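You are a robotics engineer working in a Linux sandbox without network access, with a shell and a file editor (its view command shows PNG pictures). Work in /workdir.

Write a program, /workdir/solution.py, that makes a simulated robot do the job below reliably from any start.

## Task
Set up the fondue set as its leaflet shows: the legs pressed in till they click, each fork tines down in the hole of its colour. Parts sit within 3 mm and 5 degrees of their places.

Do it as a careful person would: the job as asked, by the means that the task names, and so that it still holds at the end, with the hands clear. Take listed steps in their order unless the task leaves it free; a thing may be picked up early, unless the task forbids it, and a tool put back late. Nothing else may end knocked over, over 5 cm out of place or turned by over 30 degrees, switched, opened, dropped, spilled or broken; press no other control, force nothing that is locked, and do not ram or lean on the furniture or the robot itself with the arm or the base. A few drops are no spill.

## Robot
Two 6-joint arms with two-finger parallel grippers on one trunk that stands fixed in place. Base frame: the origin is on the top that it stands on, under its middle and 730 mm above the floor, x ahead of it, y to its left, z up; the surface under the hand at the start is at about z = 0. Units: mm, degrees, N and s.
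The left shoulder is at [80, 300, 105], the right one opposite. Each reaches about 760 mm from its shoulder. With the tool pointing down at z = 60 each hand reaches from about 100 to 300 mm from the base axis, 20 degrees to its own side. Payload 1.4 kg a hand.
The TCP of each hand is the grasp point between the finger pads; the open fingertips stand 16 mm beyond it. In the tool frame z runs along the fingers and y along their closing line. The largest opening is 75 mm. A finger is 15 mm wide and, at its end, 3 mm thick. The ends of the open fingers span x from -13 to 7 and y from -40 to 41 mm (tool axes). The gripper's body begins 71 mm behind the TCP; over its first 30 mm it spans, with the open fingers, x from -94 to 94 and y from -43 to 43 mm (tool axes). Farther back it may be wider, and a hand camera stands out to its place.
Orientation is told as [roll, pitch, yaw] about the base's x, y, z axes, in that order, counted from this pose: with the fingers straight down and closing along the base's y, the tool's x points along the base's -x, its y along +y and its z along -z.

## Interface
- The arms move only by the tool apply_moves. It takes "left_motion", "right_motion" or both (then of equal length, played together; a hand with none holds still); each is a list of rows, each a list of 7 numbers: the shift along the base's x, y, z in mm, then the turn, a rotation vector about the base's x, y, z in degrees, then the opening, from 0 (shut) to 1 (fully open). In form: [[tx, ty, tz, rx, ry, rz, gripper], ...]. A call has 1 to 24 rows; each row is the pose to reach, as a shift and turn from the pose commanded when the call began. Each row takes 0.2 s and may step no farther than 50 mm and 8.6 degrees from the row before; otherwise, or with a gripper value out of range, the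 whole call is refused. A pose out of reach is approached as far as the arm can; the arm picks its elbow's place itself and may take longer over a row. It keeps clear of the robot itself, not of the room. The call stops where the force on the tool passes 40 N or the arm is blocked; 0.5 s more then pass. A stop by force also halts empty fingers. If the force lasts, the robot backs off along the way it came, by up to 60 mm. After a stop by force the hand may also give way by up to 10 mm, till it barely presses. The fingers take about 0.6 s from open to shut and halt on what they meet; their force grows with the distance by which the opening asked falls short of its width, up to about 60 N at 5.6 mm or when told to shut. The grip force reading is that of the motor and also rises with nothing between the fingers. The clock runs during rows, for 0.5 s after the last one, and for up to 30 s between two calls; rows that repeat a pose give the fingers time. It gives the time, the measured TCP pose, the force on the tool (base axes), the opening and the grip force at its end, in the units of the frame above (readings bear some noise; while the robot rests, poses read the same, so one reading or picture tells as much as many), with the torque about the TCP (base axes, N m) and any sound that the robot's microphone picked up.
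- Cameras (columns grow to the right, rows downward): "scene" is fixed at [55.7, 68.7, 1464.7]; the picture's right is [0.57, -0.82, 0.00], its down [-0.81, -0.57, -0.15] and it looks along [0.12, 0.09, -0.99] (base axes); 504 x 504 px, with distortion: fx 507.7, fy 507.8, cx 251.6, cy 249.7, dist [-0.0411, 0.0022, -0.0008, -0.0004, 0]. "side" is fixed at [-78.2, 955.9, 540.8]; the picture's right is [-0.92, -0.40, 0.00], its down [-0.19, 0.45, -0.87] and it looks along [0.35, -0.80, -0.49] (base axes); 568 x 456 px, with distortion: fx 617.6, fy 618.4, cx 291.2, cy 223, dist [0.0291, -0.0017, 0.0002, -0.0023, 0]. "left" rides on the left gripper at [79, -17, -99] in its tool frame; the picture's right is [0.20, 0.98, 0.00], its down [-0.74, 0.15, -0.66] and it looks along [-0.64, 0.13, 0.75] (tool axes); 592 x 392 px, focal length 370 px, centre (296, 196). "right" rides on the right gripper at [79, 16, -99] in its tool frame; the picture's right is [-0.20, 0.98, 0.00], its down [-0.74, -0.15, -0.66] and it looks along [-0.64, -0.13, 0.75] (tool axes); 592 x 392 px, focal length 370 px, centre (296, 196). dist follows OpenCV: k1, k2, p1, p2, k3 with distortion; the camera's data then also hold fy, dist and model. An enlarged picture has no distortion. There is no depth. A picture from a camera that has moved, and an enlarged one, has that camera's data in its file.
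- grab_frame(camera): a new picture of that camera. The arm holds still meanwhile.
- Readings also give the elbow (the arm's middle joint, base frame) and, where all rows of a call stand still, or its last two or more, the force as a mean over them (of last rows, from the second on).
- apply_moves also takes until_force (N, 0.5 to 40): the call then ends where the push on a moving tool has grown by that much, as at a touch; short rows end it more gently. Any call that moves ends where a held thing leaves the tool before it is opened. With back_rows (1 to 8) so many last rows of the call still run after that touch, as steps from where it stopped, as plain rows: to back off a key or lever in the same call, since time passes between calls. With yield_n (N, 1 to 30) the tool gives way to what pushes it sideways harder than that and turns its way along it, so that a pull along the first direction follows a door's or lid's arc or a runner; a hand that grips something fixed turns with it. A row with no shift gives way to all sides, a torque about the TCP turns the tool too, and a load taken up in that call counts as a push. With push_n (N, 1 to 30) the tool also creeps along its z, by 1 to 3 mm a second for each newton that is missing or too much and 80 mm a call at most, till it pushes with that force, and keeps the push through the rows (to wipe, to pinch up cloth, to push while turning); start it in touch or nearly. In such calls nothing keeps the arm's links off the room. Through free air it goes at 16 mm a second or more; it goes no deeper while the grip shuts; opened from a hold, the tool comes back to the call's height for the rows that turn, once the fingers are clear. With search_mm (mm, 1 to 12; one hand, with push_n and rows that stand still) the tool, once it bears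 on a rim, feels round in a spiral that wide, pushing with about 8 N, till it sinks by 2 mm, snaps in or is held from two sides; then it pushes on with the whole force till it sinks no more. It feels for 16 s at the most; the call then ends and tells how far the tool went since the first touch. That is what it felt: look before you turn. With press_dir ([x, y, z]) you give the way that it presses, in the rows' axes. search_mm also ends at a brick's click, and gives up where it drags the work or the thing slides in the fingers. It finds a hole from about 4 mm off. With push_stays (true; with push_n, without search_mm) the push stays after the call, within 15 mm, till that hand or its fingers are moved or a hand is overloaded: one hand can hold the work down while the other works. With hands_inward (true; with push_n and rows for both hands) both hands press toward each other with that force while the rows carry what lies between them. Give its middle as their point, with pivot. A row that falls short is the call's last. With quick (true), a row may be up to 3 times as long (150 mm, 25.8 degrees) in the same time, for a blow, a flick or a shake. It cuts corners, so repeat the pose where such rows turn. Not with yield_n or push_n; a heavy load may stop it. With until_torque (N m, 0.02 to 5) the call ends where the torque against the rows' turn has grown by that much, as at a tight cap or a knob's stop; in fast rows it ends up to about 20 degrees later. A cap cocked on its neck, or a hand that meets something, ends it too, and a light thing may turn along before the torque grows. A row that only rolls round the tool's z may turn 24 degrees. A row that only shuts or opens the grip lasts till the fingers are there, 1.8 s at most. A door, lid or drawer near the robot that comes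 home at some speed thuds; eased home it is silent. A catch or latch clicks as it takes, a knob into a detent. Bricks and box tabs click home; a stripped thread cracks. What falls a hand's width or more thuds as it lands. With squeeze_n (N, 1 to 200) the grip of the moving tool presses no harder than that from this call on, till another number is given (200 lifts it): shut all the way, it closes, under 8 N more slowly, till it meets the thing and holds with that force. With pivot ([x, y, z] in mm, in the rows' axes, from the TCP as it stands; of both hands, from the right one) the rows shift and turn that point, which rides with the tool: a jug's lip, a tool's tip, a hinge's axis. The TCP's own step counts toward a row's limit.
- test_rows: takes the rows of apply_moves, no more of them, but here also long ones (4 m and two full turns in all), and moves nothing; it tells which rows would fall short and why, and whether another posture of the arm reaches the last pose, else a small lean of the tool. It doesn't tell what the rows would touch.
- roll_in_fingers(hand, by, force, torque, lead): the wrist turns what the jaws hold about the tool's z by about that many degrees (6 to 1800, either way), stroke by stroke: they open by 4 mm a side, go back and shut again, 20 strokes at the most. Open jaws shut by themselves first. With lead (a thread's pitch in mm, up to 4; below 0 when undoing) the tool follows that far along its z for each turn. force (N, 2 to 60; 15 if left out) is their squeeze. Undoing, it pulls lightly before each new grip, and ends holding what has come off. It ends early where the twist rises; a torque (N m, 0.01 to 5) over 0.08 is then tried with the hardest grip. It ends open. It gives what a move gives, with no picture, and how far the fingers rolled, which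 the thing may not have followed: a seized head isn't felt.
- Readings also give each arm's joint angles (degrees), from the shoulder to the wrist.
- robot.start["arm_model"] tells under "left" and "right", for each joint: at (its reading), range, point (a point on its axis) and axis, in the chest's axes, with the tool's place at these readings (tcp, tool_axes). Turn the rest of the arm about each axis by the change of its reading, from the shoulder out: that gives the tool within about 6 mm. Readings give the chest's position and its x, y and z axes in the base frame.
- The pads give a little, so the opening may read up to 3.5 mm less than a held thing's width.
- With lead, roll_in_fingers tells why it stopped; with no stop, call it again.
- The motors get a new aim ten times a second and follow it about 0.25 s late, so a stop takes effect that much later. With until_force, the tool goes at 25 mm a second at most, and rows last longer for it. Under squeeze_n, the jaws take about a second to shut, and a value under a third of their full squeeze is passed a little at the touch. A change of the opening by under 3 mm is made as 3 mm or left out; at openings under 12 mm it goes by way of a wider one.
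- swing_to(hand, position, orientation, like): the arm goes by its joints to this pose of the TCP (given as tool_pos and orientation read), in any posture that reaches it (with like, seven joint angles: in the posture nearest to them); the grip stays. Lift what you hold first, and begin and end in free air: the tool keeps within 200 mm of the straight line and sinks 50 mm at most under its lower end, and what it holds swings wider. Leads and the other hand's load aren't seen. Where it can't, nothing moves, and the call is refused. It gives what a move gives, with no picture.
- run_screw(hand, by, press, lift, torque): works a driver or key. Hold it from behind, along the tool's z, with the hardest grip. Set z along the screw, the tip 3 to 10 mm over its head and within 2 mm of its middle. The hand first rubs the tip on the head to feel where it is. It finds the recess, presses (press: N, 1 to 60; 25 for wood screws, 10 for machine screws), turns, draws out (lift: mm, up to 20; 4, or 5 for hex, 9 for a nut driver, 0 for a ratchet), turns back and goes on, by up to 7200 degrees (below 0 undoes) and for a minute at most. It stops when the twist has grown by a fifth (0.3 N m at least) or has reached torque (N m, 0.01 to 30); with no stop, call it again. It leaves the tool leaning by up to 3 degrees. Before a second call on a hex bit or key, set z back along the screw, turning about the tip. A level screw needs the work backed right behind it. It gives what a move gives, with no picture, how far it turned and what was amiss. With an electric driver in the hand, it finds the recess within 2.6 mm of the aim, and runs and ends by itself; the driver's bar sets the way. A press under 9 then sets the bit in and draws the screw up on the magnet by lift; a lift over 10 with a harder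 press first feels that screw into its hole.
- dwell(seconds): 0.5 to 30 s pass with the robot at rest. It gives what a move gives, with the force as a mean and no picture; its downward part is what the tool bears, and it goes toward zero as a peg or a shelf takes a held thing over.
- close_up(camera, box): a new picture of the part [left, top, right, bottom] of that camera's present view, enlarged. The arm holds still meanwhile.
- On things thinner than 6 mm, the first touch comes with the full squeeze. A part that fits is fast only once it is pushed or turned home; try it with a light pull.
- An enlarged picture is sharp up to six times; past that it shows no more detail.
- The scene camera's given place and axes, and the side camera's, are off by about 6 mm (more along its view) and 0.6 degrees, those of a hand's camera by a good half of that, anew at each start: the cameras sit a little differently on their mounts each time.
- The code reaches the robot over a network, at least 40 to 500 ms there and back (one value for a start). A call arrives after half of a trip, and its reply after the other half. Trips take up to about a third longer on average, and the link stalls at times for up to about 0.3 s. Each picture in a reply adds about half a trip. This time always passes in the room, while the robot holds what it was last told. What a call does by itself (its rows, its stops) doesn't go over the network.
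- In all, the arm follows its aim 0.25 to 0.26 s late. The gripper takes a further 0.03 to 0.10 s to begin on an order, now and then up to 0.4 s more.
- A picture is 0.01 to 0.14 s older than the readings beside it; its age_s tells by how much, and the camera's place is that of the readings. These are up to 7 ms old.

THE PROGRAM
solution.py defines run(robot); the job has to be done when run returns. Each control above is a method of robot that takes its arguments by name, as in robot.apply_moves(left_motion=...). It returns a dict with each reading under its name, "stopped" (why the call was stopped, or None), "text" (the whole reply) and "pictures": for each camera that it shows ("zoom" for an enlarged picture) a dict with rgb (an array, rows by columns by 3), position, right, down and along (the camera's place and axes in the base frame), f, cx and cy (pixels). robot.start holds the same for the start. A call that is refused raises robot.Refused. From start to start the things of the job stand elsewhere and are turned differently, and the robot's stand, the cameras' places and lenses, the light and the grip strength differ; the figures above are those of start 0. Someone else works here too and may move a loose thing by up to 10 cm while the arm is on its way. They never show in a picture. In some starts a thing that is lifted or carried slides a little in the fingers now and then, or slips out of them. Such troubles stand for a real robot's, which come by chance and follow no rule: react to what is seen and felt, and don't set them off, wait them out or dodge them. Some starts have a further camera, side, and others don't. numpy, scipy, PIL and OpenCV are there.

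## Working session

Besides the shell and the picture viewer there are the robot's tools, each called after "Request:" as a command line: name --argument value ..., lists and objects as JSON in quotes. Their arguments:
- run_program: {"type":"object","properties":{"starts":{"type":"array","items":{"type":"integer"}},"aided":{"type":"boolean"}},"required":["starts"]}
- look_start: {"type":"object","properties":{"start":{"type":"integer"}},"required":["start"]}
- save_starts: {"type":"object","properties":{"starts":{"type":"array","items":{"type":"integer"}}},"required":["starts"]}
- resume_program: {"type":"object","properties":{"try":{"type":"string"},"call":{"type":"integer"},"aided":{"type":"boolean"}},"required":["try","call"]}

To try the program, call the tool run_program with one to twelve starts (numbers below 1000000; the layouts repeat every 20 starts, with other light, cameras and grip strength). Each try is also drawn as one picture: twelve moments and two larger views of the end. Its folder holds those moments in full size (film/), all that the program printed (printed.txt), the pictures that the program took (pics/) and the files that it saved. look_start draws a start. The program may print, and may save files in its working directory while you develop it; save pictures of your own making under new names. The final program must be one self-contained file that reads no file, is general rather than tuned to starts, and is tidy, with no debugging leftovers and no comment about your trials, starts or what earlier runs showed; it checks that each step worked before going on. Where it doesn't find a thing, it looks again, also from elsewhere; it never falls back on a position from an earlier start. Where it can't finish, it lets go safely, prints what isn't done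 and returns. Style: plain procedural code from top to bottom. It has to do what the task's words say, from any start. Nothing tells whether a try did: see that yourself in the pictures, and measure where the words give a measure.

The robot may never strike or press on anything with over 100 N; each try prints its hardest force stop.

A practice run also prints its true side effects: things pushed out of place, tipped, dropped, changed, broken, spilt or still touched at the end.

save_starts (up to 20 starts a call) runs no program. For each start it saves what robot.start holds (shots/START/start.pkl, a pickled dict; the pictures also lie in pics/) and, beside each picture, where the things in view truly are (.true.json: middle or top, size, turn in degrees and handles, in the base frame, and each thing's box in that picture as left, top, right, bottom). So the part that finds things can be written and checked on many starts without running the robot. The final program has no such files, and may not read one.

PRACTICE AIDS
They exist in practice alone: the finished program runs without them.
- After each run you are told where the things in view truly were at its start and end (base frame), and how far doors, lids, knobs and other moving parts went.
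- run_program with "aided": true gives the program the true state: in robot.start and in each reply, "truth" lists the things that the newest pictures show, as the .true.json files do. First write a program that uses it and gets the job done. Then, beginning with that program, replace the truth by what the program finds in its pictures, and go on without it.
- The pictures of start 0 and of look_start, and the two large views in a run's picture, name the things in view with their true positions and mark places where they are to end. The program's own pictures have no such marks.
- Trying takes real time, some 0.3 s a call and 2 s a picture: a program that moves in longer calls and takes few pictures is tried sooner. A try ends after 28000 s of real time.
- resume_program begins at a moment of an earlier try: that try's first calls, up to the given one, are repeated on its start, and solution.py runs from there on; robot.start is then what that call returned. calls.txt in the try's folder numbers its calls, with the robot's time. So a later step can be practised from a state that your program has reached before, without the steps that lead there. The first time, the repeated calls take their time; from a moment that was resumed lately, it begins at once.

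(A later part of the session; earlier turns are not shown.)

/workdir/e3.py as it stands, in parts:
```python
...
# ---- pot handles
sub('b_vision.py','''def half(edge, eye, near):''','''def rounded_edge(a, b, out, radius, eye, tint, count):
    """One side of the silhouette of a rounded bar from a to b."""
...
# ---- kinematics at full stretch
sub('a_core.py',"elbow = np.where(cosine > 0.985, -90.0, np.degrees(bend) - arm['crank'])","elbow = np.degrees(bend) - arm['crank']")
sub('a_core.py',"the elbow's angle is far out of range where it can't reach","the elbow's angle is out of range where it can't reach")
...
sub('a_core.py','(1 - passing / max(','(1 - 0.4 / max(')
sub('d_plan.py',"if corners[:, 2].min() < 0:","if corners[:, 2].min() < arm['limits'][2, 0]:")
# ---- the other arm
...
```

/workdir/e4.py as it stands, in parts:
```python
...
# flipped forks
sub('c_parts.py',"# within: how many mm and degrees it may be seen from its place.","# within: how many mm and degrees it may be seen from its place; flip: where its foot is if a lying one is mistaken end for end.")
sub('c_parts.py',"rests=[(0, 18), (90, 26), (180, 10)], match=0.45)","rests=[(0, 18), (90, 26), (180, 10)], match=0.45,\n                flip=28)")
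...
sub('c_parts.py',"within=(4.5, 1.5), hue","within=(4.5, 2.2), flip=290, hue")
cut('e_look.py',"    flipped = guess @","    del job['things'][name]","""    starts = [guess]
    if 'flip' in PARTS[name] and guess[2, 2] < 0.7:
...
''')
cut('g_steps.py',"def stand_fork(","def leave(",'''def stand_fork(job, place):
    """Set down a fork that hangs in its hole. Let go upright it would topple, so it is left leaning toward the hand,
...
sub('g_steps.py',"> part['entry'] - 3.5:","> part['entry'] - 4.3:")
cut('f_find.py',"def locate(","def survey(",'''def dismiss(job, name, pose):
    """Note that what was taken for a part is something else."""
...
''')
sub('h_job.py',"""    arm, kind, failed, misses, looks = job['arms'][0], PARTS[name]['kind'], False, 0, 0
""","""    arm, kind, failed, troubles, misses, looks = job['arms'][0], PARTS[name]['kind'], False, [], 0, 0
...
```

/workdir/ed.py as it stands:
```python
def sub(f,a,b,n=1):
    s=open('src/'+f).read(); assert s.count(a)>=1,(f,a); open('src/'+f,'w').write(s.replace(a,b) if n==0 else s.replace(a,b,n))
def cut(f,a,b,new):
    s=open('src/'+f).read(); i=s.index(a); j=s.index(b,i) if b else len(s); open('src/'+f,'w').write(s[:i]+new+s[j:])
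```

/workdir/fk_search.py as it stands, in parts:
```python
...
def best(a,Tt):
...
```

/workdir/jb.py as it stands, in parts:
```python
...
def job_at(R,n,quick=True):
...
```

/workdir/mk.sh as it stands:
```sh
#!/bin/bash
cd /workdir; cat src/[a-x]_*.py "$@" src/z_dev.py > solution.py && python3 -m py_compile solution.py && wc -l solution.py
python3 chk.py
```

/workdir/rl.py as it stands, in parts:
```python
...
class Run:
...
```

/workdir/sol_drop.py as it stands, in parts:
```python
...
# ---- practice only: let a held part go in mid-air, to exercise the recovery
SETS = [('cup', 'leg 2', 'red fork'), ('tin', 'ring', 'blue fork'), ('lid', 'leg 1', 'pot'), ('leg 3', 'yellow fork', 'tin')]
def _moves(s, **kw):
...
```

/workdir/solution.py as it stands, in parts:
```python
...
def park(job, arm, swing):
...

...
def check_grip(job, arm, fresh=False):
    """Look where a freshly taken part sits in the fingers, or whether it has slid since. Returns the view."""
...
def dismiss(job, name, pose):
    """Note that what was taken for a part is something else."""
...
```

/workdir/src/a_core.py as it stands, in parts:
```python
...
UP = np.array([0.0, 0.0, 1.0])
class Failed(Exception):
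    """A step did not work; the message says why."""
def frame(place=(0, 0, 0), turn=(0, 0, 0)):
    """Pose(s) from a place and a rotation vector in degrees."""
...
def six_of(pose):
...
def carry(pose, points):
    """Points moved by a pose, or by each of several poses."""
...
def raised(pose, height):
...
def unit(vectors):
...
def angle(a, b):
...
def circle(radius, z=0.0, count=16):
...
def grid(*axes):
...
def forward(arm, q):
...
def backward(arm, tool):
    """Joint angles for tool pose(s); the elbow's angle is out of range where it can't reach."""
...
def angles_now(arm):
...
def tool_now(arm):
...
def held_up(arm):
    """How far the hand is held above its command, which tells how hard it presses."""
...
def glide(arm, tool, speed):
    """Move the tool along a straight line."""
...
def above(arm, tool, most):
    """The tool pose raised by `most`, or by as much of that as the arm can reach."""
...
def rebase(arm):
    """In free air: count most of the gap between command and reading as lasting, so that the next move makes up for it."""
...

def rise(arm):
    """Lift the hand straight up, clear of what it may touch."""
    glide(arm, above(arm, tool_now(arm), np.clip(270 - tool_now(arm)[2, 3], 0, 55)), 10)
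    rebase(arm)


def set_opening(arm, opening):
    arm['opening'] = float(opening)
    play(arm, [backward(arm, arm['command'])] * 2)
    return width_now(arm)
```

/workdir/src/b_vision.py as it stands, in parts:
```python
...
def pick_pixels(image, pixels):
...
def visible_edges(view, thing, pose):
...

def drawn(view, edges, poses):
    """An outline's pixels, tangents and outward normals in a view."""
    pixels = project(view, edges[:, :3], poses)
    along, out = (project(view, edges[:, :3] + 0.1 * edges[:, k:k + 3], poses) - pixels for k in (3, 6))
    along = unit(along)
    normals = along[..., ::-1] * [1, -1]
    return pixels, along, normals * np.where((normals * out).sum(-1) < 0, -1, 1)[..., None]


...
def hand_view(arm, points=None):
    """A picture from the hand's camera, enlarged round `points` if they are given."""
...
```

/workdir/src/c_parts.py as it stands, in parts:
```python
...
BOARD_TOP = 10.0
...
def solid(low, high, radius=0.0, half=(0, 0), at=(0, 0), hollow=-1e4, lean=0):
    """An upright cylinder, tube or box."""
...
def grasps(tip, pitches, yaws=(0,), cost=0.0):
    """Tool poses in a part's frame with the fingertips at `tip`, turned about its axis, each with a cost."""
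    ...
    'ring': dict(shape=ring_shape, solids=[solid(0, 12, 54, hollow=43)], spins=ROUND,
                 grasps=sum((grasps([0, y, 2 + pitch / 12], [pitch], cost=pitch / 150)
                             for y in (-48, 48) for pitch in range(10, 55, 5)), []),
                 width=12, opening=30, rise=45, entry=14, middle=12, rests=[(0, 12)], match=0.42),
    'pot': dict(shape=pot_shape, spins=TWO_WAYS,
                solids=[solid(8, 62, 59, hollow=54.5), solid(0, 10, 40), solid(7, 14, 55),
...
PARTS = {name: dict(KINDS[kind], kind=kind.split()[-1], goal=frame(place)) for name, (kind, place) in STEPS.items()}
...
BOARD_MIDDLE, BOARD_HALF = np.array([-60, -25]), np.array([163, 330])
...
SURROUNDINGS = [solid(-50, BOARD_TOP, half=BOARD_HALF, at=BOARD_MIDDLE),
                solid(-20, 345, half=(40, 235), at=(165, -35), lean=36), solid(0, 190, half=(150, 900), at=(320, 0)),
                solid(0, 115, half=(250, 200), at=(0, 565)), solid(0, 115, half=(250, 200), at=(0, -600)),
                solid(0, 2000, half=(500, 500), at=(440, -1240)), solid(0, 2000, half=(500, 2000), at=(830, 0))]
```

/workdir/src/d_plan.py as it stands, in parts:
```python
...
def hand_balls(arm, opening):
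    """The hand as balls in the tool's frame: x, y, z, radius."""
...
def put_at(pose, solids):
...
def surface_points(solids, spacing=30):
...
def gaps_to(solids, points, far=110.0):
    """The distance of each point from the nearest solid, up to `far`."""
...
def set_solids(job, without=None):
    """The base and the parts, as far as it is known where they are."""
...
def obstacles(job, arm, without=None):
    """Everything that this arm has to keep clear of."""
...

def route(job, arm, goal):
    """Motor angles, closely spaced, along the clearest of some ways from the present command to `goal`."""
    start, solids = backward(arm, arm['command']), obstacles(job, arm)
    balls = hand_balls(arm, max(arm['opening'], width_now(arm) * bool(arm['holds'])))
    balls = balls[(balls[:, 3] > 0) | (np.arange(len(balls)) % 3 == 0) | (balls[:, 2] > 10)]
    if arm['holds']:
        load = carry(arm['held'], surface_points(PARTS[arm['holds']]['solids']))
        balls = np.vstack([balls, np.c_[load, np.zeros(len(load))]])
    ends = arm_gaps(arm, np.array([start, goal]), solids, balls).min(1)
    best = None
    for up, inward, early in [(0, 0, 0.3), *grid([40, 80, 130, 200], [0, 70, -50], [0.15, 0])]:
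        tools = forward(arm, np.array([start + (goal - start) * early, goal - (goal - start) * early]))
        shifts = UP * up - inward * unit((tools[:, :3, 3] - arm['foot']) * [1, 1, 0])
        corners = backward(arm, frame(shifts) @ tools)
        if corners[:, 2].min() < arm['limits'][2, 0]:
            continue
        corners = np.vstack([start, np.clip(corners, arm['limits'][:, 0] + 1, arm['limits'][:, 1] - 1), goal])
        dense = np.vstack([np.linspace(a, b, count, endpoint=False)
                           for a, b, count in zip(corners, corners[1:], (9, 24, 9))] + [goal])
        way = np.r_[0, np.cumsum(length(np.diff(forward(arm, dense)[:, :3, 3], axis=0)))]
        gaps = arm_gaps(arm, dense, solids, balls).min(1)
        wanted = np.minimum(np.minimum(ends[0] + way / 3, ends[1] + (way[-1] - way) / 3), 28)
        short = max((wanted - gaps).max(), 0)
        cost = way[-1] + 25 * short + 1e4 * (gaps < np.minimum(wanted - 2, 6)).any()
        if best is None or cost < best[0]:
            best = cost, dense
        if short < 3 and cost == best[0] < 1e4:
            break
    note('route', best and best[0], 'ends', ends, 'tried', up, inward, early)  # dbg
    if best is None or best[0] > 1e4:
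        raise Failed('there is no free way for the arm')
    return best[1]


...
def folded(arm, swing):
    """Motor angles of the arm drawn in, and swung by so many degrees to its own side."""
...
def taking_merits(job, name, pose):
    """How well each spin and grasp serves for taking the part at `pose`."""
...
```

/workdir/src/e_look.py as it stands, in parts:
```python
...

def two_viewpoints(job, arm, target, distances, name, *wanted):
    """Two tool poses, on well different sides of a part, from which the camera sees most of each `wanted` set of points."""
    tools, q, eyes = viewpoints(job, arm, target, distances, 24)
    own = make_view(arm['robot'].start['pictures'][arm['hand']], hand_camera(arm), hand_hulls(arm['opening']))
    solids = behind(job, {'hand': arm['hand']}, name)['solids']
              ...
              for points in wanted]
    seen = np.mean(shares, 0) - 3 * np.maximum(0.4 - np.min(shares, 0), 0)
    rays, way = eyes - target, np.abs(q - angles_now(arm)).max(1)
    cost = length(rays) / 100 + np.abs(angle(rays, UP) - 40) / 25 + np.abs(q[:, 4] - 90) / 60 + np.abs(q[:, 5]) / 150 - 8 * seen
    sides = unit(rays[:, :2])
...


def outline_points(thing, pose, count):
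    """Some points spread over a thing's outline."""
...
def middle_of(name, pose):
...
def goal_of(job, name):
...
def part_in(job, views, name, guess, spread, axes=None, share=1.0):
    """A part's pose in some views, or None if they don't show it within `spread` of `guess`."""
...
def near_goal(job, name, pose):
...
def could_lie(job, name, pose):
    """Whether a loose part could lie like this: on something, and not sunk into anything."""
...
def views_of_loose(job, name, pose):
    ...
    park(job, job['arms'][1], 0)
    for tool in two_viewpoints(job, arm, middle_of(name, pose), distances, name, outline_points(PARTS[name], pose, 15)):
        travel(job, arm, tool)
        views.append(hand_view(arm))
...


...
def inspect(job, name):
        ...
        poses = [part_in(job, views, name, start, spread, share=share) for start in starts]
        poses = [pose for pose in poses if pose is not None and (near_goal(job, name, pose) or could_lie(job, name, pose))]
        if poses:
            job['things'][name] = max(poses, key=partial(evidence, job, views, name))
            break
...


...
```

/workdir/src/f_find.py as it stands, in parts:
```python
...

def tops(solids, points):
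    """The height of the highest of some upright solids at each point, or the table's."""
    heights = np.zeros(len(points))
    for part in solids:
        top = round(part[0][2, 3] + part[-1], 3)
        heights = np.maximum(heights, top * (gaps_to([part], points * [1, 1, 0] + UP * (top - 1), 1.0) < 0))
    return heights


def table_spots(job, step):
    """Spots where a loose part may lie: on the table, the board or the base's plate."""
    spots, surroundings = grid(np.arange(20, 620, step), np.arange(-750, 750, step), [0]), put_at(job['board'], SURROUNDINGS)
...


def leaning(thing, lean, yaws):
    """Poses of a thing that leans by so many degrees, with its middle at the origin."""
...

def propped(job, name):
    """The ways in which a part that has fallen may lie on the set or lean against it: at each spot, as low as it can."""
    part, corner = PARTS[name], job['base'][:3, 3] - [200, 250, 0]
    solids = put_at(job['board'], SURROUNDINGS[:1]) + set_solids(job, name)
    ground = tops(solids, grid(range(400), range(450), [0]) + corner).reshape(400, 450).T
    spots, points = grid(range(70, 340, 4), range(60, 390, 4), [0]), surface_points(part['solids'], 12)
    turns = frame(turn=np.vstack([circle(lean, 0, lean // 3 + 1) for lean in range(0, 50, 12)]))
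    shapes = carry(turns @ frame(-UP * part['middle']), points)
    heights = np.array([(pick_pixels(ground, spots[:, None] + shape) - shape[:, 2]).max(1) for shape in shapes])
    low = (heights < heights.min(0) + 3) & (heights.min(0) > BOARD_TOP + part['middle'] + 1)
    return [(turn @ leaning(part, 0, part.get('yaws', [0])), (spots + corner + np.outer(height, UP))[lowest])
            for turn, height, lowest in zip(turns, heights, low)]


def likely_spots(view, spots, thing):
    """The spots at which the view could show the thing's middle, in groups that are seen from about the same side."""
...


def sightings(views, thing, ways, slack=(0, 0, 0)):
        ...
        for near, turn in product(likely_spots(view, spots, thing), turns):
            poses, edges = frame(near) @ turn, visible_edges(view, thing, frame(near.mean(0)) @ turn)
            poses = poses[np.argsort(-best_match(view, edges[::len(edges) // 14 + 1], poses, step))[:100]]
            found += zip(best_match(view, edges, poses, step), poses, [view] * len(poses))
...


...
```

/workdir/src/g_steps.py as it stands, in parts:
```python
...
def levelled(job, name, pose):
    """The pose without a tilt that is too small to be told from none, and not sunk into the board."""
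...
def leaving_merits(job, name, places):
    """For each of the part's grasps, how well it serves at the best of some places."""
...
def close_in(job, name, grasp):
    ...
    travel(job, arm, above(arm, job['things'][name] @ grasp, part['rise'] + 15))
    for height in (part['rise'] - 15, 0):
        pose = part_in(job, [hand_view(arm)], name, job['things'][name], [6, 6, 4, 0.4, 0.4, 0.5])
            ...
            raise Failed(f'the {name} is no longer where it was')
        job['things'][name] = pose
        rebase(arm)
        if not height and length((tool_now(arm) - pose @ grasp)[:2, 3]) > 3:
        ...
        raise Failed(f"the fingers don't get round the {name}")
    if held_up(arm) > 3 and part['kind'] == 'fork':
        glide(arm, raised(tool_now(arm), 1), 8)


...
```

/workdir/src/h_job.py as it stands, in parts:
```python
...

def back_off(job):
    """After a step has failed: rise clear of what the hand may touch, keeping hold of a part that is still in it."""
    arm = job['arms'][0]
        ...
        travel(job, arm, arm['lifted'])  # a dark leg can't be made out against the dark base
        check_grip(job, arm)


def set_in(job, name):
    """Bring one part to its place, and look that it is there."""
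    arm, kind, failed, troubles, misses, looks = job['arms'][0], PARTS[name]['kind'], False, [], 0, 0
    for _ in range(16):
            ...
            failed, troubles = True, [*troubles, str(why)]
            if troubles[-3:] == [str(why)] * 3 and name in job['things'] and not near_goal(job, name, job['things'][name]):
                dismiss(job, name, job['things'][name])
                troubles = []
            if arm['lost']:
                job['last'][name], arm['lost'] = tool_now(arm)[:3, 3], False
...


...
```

```bash
cd /workdir && python3 show.py 25_104 4 0.52 286-290 305-309 352-356 cam=left; cp v/a.png v/b.png; python3 show.py 25_116 4 0.52 295-299 820-826 cam=left; python3 -c "
import cv2,numpy as np
a=cv2.imread('v/b.png');b=cv2.imread('v/a.png');w=max(a.shape[1],b.shape[1]);f=lambda i:np.pad(i,((0,0),(0,w-i.shape[1]),(0,0)))
cv2.imwrite('v/a.png',np.vstack([f(a),f(b)]))"; grep -h "part ring 2" runs/025_start11[46]/notes.txt | awk '$5>0.42{print $1,$5,$6,$(NF-2),$(NF-1),$NF}' | tr '\n' ';' | cut -c1-1500
```

```text
[287, 290, 307, 309, 352, 354, 356]
[296, 299, 825]
[226] 0.58 0.59 [484.38 -56.92 11.49];[238] 0.43 0.50 [484.25 -59.61 10.64];[252] 0.66 0.61 -65.4 11.7 ];[281] 0.57 0.50 -65.73 11.3 ];[320] 0.63 0.67 [448.67 175.85 68.99];[325] 0.70 0.67 [448.46 174.72 70.74];[330] 0.58 0.60 [446.98 173.42 70.47];[352] 0.50 0.56 [512.45 208.85 30.81];[378] 0.58 0.59 [450.38 253.38 79.62];[383] 0.47 0.68 [452.81 251.59 84.34];[388] 0.50 0.73 [458.41 242.56 79.91];[411] 0.58 0.57 [511.46 229.6 26.23];[411] 0.59 0.55 [520.97 238.73 17.39];[440] 0.49 0.39 [496.75 222.1 42.58];[445] 0.48 0.35 [492.58 216.47 45.33];[472] 0.57 0.69 [484.56 196.34 52.38];[501] 0.57 0.60 [500.16 225.48 49.78];[531] 0.44 0.63 [405.57 96.95 91.54];[560] 0.46 0.56 [319.7 138.01 48.85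];[568] 0.43 0.54 [318.59 139.88 44.59];[620] 0.47 0.53 147.31 43.9 ];[620] 0.50 0.66 [330.95 151.44 37.84];[647] 0.43 0.55 [445.89 241.31 85.69];[242] 0.71 0.76 [467.73 45.38 9.12];[279] 0.51 0.44 [422.55 317.79 68.46];[279] 0.67 0.74 [423.18 316.69 64.95];[304] 0.55 0.34 [513.03 169.4 38.34];[310] 0.53 0.43 [517.5 162.06 32.82];[310] 0.53 0.66 [517.59 167.67 34.18];[332] 0.50 0.42 [522.62 205.44 25.64];[353] 0.50 0.43 [512.88 157.48 37.37];[383] 0.49 0.40 279. 13.4 ];[403] 0.54 0.40 [517.24 197.64 31.74];[403] 0.59 0.76 196.49 32.5 ];[431] 0.51 0.74 [507.65 302.41 40.13];[437] 0.57 0.42 [506.04 314.03 34.39];[437] 0.61 0.56 [507.85 318.79 31.52];[531] 0.43 0.62 [537.44 328.84 4.35];[552] 0.54 0.54 [422.94 316.35 69.01];[552] 0.63 0.70 [423.1 317.97 65.78];[623] 0.46 0.37 [513.32 166.4 34.
```

View /workdir/v/a.png

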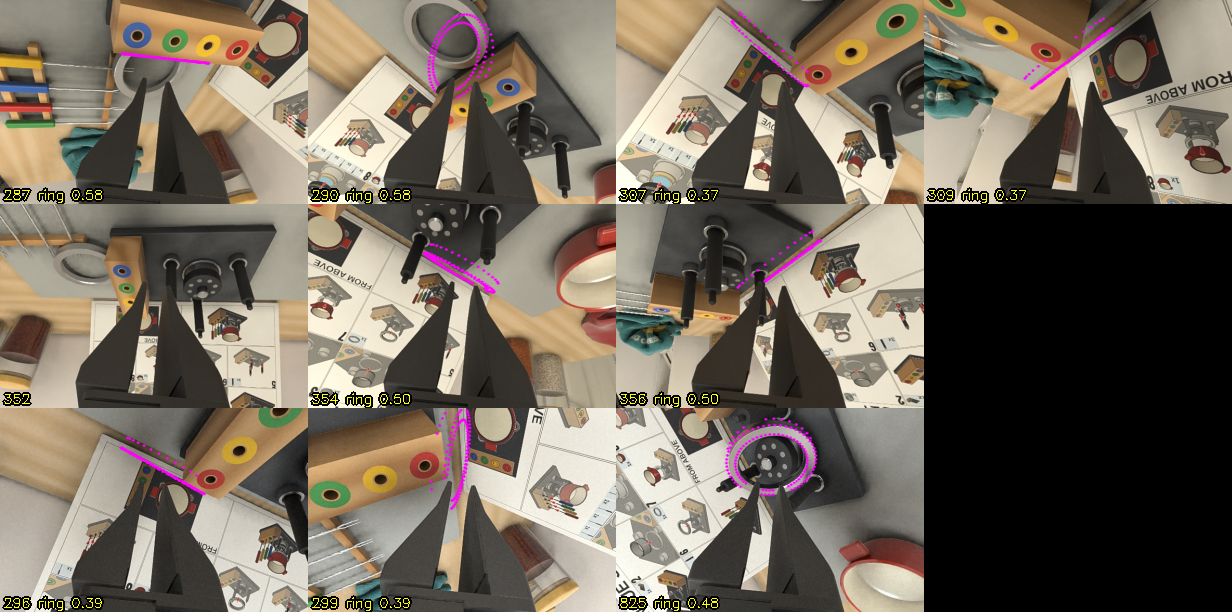

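```bash
cd /workdir && python3 - <<'E'
from ed import *
cut('f_find.py', "def tops(", "def table_spots(", '''def tops(solids, points):
    """The height of the highest of some solids at each point, or the table's."""
    heights = np.zeros(len(points))
    for part in solids:
        levels = surface_points([part])[:, 2]
        inside = gaps_to([part], points * [1, 1, 0] + UP * levels.mean(), 1.0) < 0
        heights = np.maximum(heights, inside * levels.max().round(3))
    return heights


''')
cut('f_find.py', "def propped(", "def likely_spots(", '''def propped(job, name):
    """The ways in which a part that has fallen may lie on other things or lean against them: at each spot, as low as it can."""
    part, corner = PARTS[name], job['base'][:3, 3] - [300, 400, 0]
    solids = put_at(job['board'], SURROUNDINGS[:1]) + set_solids(job, name)
    ground = tops(solids, grid(range(500), range(700), [0]) + corner).reshape(500, 700).T
    spots, points = grid(range(60, 430, 4), range(60, 640, 4), [0]), surface_points(part['solids'], 12)
    turns = frame(turn=np.vstack([circle(lean, 0, lean // 3 + 1) for lean in range(0, 50, 12)]))
    shapes = carry(turns @ frame(-UP * part['middle']), points)
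    heights = np.array([(pick_pixels(ground, spots[:, None] + shape) - shape[:, 2]).max(1) for shape in shapes])
    low = (heights < heights.min(0) + 3) & (heights.min(0) > BOARD_TOP + part['middle'] + 1)
    return [(turn @ leaning(part, 0, part.get('yaws', [0])), (spots + corner + np.outer(height, UP))[lowest])
            for turn, height, lowest in zip(turns, heights, low)]


''')
sub('f_find.py', """            poses, edges = frame(near) @ turn, visible_edges(view, thing, frame(near.mean(0)) @ turn)
""", """            if edge_on(view, thing, frame(near.mean(0)) @ turn):
                continue
            poses, edges = frame(near) @ turn, visible_edges(view, thing, frame(near.mean(0)) @ turn)
""")
sub('b_vision.py', "def drawn(view, edges, poses):", '''def edge_on(view, thing, pose):
    """Whether a flat thing is seen so nearly from its side that any straight edge would pass for it."""
    return thing.get('flat', False) and angle(pose[:3, 2], (view['pose'] - pose)[:3, 3]) > 64


def drawn(view, edges, poses):''')
sub('c_parts.py', """                 grasps=sum((grasps([0, y, 2 + pitch / 12], [pitch], cost=pitch / 150)
                             for y in (-48, 48) for pitch in range(10, 55, 5)), []),
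                 width=12, opening=30, rise=45, entry=14, middle=12, rests=[(0, 12)], match=0.42),
""", """                 grasps=sum((grasps([0, y, 2 + abs(pitch) / 12], [pitch], cost=pitch / 150 if pitch > 0 else 1)
                             for y in (-48, 48) for pitch in (*range(10, 65, 5), 0, -10, -20)), []),
                 width=12, opening=30, rise=45, entry=14, middle=12, rests=[(0, 12)], match=0.42, flat=True),
""")
# viewpoints face a flat part
sub('e_look.py', "def two_viewpoints(job, arm, target, distances, name, *wanted):", "def two_viewpoints(job, arm, target, distances, name, *wanted, face=UP):")
sub('e_look.py', "np.abs(angle(rays, UP) - 40) / 25 + np.abs(q[:, 4] - 90) / 60", "np.abs(angle(rays, face) - 40) / 25 + np.abs(q[:, 4] - 90) / 60")
sub('e_look.py', """    for tool in two_viewpoints(job, arm, middle_of(name, pose), distances, name, outline_points(PARTS[name], pose, 15)):
""", """    points, face = outline_points(PARTS[name], pose, 15), pose[:3, 2] if PARTS[name].get('flat') else UP
    for tool in two_viewpoints(job, arm, middle_of(name, pose), distances, name, points, face=face):
""")
sub('e_look.py', """        poses = [pose for pose in poses if pose is not None and (near_goal(job, name, pose) or could_lie(job, name, pose))]
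""", """        poses = [pose for pose in poses if pose is not None and (near_goal(job, name, pose) or could_lie(job, name, pose))
                 and not all(edge_on(view, PARTS[name], pose) for view in views)]
""")
# rising never blocks what follows
cut('a_core.py', "def rise(arm):", "def set_opening", '''def rise(arm):
    """Lift the hand straight up, clear of what it may touch, as far as it gets."""
    try:
        glide(arm, above(arm, tool_now(arm), np.clip(270 - tool_now(arm)[2, 3], 0, 55)), 10)
    except Failed:
        if arm['lost']:
            raise
    rebase(arm)


''')
cut('d_plan.py', "def route(job, arm, goal):", "    balls = hand_balls(arm, max(", '''def detours(arm, start, goal):
    """Pairs of postures by which the arm might go from start to goal: ever higher arcs, then ever wider ones at random."""
    for up, inward, early in [(0, 0, 0.3), *grid([40, 80, 130, 200], [0, 70, -50], [0.15, 0])]:
        tools = forward(arm, np.array([start + (goal - start) * early, goal - (goal - start) * early]))
        corners = backward(arm, frame(UP * up - inward * unit((tools[:, :3, 3] - arm['foot']) * [1, 1, 0])) @ tools)
        if corners[:, 2].min() >= arm['limits'][2, 0]:
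            yield corners
    random = np.random.default_rng(0)
    for spread in np.linspace(8, 40, 150):
        yield start + (goal - start) * np.sort(random.uniform(size=(2, 6)), 0) + random.normal(0, spread, 6) * [1, 1, 1, 1, 0.5, 0]


def route(job, arm, goal):
    """Motor angles, closely spaced, along the clearest of some ways from the present command to `goal`."""
    start, solids = backward(arm, arm['command']), obstacles(job, arm)
''')
cut('d_plan.py', "    for up, inward, early in [(0, 0, 0.3), *grid([40, 80, 130, 200], [0, 70, -50], [0.15, 0])]:\n        tools = forward(arm, np.array([start + (goal - start) * early, goal - (goal - start) * early]))\n        shifts", "        corners = np.vstack([start, np.clip(", "    for tried, corners in enumerate(detours(arm, start, goal)):\n")
sub('d_plan.py', "if short < 3 and cost == best[0] < 1e4:", "if best[0] < 1e4 and (short < 3 and cost == best[0] or tried >= 24):")
sub('d_plan.py', "'tried', up, inward, early)", "'tried', tried)")
# the ring's last approach
cut('g_steps.py', "    for height in (part['rise'] - 15, 0):", "        job['things'][name] = pose\n", '''    lean, highest = 2.5 if name == 'ring' else 0.4, job['things'][name][2, 3] + 2
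    for height in (part['rise'] - 15, 0):
        pose = part_in(job, [hand_view(arm)], name, job['things'][name], [6, 6, 4, lean, lean, 0.5])
        if pose is None:
            raise Failed(f'the {name} is no longer where it was')
''')
sub('g_steps.py', """    if held_up(arm) > 3 and part['kind'] == 'fork':
""", """    if name == 'ring':  # it is low, and a hand that stays short of it would only graze its top
        rebase(arm)
        glide(arm, raised(pose @ grasp, np.clip(highest - pose[2, 3], -3, 0)), 8)
    if held_up(arm) > 3 and part['kind'] == 'fork':
""")
E
./mk.sh; sed -n '/^def route/,/^def travel/p' src/d_plan.py | sed -n 8,30p
cat > t32.py <<'E'
from jb import *
import time
def note(*a): print(*a)
rl.note=note
R=Run('25_117');job=job_at(R,388);job['things'].pop('red fork');arm=job['arms'][0]
wary = dict(job, stands=job['stands'] + put_at(job['board'], [solid(0, 72, half=BOARD_HALF + 60, at=BOARD_MIDDLE)]))
print(angles_now(arm));t=time.time()
d=route(wary,arm,folded(arm,100));print(d[[9,33]],time.time()-t)
for r,n in (('25_116',279),('25_114',325)):
    R=Run(r);job=job_at(R,n);p=job['things']['ring'];print(r,n,six_of(p),angle(p[:3,2],UP))
    t=taking_merits(job,'ring',levelled(job,'ring',p));l=leaving_merits(job,'ring',[goal_of(job,'ring')])
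    print(' take',t.max(0).round(1));print(' leave',l.round(1))
E
python3 t32.py | grep -v leads; (python3 t11.py 25_104 ring u; python3 t11.py 25_116 ring u) 2>&1 | cut -c1-200
```

```text
1766 solution.py
unused: []
        balls = np.vstack([balls, np.c_[load, np.zeros(len(load))]])
    ends = arm_gaps(arm, np.array([start, goal]), solids, balls).min(1)
    best = None
    for tried, corners in enumerate(detours(arm, start, goal)):
        corners = np.vstack([start, np.clip(corners, arm['limits'][:, 0] + 1, arm['limits'][:, 1] - 1), goal])
        dense = np.vstack([np.linspace(a, b, count, endpoint=False)
                           for a, b, count in zip(corners, corners[1:], (9, 24, 9))] + [goal])
        way = np.r_[0, np.cumsum(length(np.diff(forward(arm, dense)[:, :3, 3], axis=0)))]
        gaps = arm_gaps(arm, dense, solids, balls).min(1)
        wanted = np.minimum(np.minimum(ends[0] + way / 3, ends[1] + (way[-1] - way) / 3), 28)
        short = max((wanted - gaps).max(), 0)
        cost = way[-1] + 25 * short + 1e4 * (gaps < np.minimum(wanted - 2, 6)).any()
        if best is None or cost < best[0]:
            best = cost, dense
        if best[0] < 1e4 and (short < 3 and cost == best[0] or tried >= 24):
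            break
    note('route', best and best[0], 'ends', ends, 'tried', tried)  # dbg
    if best is None or best[0] > 1e4:
        raise Failed('there is no free way for the arm')
    return best[1]


def travel(job, arm, tool, speed=35.0):
[ 54.18  23.05  53.15  71.72 114.41 -57.55]
route 857.60925012149 ends [68.   61.76] tried 0
[[  7.93  11.64  66.3   75.4  107.08 -40.29]
 [-53.75  -3.58  83.84  80.32  97.32 -17.27]] 0.010647296905517578
25_116 279 [467.73  45.38   9.12   0.4   -0.04  -4.31] 0.401367106667535
 take [ 0.8  0.8  0.8  0.8  0.8  0.8  0.8  0.7  0.4 -1.  -1.   0.8  0.7  0.6  0.8  0.9  0.8  0.8  0.8  0.8  0.8  0.8  0.1 -1.  -1.   0.8  0.6  0.6]
 leave [1.  1.  1.  1.  1.  1.  1.  1.  1.  1.  1.  0.1 0.7 0.7 1.  1.  1.  1.  1.  1.  1.  1.  1.  1.  0.9 0.1 0.7 0.7]
25_114 325 [448.46 174.72  70.74   3.82  49.71  -8.97] 49.801703803460455
 take [-1.  -1.  -1.  -1.  -1.  -1.  -1.  -1.  -1.  -1.   0.7 -1.  -1.  -1.  -1.  -1.  -1.  -1.  -1.  -1.  -1.  -1.  -1.  -1.   0.7 -1.  -1.  -1. ]
 leave [ 0.6  1.   1.   1.   1.   1.   1.   0.9  0.9  0.9  0.9 -1.   0.7  0.7  0.6  1.   1.   1.   1.   1.   1.   1.   1.   1.   1.  -1.   0.6  0.7]
{'ring': array([430.73,  36.33,  22.  ])} [386.07 309.88   0.  ]
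leads ring 0.5 0.31[431.  36.  22.]0 0.19[418.  37.  22.]0 0.17[422.  30.  22.]0
125 7 {((425.0, 45.0, 16.0), 0)}
leads ring 0.5 0.61[377. 114.  34.]10 0.45[370. 112.  37.]22 0.43[377. 112.  22.]0
267 7 {((371.0, 121.0, 26.0), 11)}
{'ring': array([467.14,  48.44,  22.  ])} [422.53 318.24   0.  ]
leads ring 0.5 0.30[467.  48.  22.]0 0.19[455.  50.  37.]15 0.18[456.  47.  22.]0
122 8 {((475.0, 45.0, 16.0), 0)}
leads ring 0.5 0.59[416. 324.  79.]45 0.44[408. 321.  95.]50 0.38[411. 322.  86.]51
264 8 {((427.0, 317.0, 71.0), 45)}
```

```bash
cd /workdir && python3 - <<'E'
from ed import *
sub('h_job.py', '''def back_off(job):
    """After a step has failed: rise clear of what the hand may touch, keeping hold of a part that is still in it."""''', '''def back_off(job, again=False):
    """After a step has failed: rise clear of what the hand may touch, keeping hold of a part that is still in it.
    If it has failed in the same way `again`, an empty hand is drawn in as well."""''')
sub('h_job.py', """        check_grip(job, arm)


def set_in""", """        check_grip(job, arm)
    if again and not arm['holds']:
        park(job, arm, 0)


def set_in""")
sub('h_job.py', "                back_off(job)\n            if name in job['clicked']", "                back_off(job, again=troubles[-2:-1] == troubles[-1:])\n            if name in job['clicked']")
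sub('h_job.py', """            if troubles[-3:] == [str(why)] * 3 and name in job['things'] and not near_goal(job, name, job['things'][name]):
                dismiss(job, name, job['things'][name])
                troubles = []
""", """            if troubles[-3:] == [str(why)] * 3 and name in job['things'] and not near_goal(job, name, job['things'][name]):
                dismiss(job, name, job['things'][name])
                troubles = troubles[-1:]
""")
E
sed -i "s/^SETS = .*/SETS = [('ring', 'red fork', 'tin'), ('pot', 'blue fork', 'ring'), ('ring', 'yellow fork', 'cup'), ('pot', 'green fork', 'tin'), ('ring', 'pot', 'green fork')]/" drop_hook.txt && ./mk.sh && (cat drop_hook.txt; echo "SEED = 1") >> solution.py && sed -n '/^def set_in/,/^def clear/p' src/h_job.py | head -16
```

```text
1769 solution.py
unused: []
def set_in(job, name):
    """Bring one part to its place, and look that it is there."""
    arm, kind, failed, troubles, misses, looks = job['arms'][0], PARTS[name]['kind'], False, [], 0, 0
    for _ in range(16):
        try:
            if failed:
                failed = False
                back_off(job, again=troubles[-2:-1] == troubles[-1:])
            if name in job['clicked']:
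                job['things'][name] = goal_of(job, name)
                return
            if not arm['holds']:
                if not locate(job, name):
                    break
                off, turn = misfit(job, name)
                most_off, most_turn = PARTS[name].get('within', (3, 5))
```

```bash
cd /workdir && sed -i 's/                troubles = troubles\[-1:\]/                troubles = []/' src/h_job.py && ./mk.sh && (cat drop_hook.txt; echo "SEED = 1") >> solution.py
```

```text
1769 solution.py
unused: []
```

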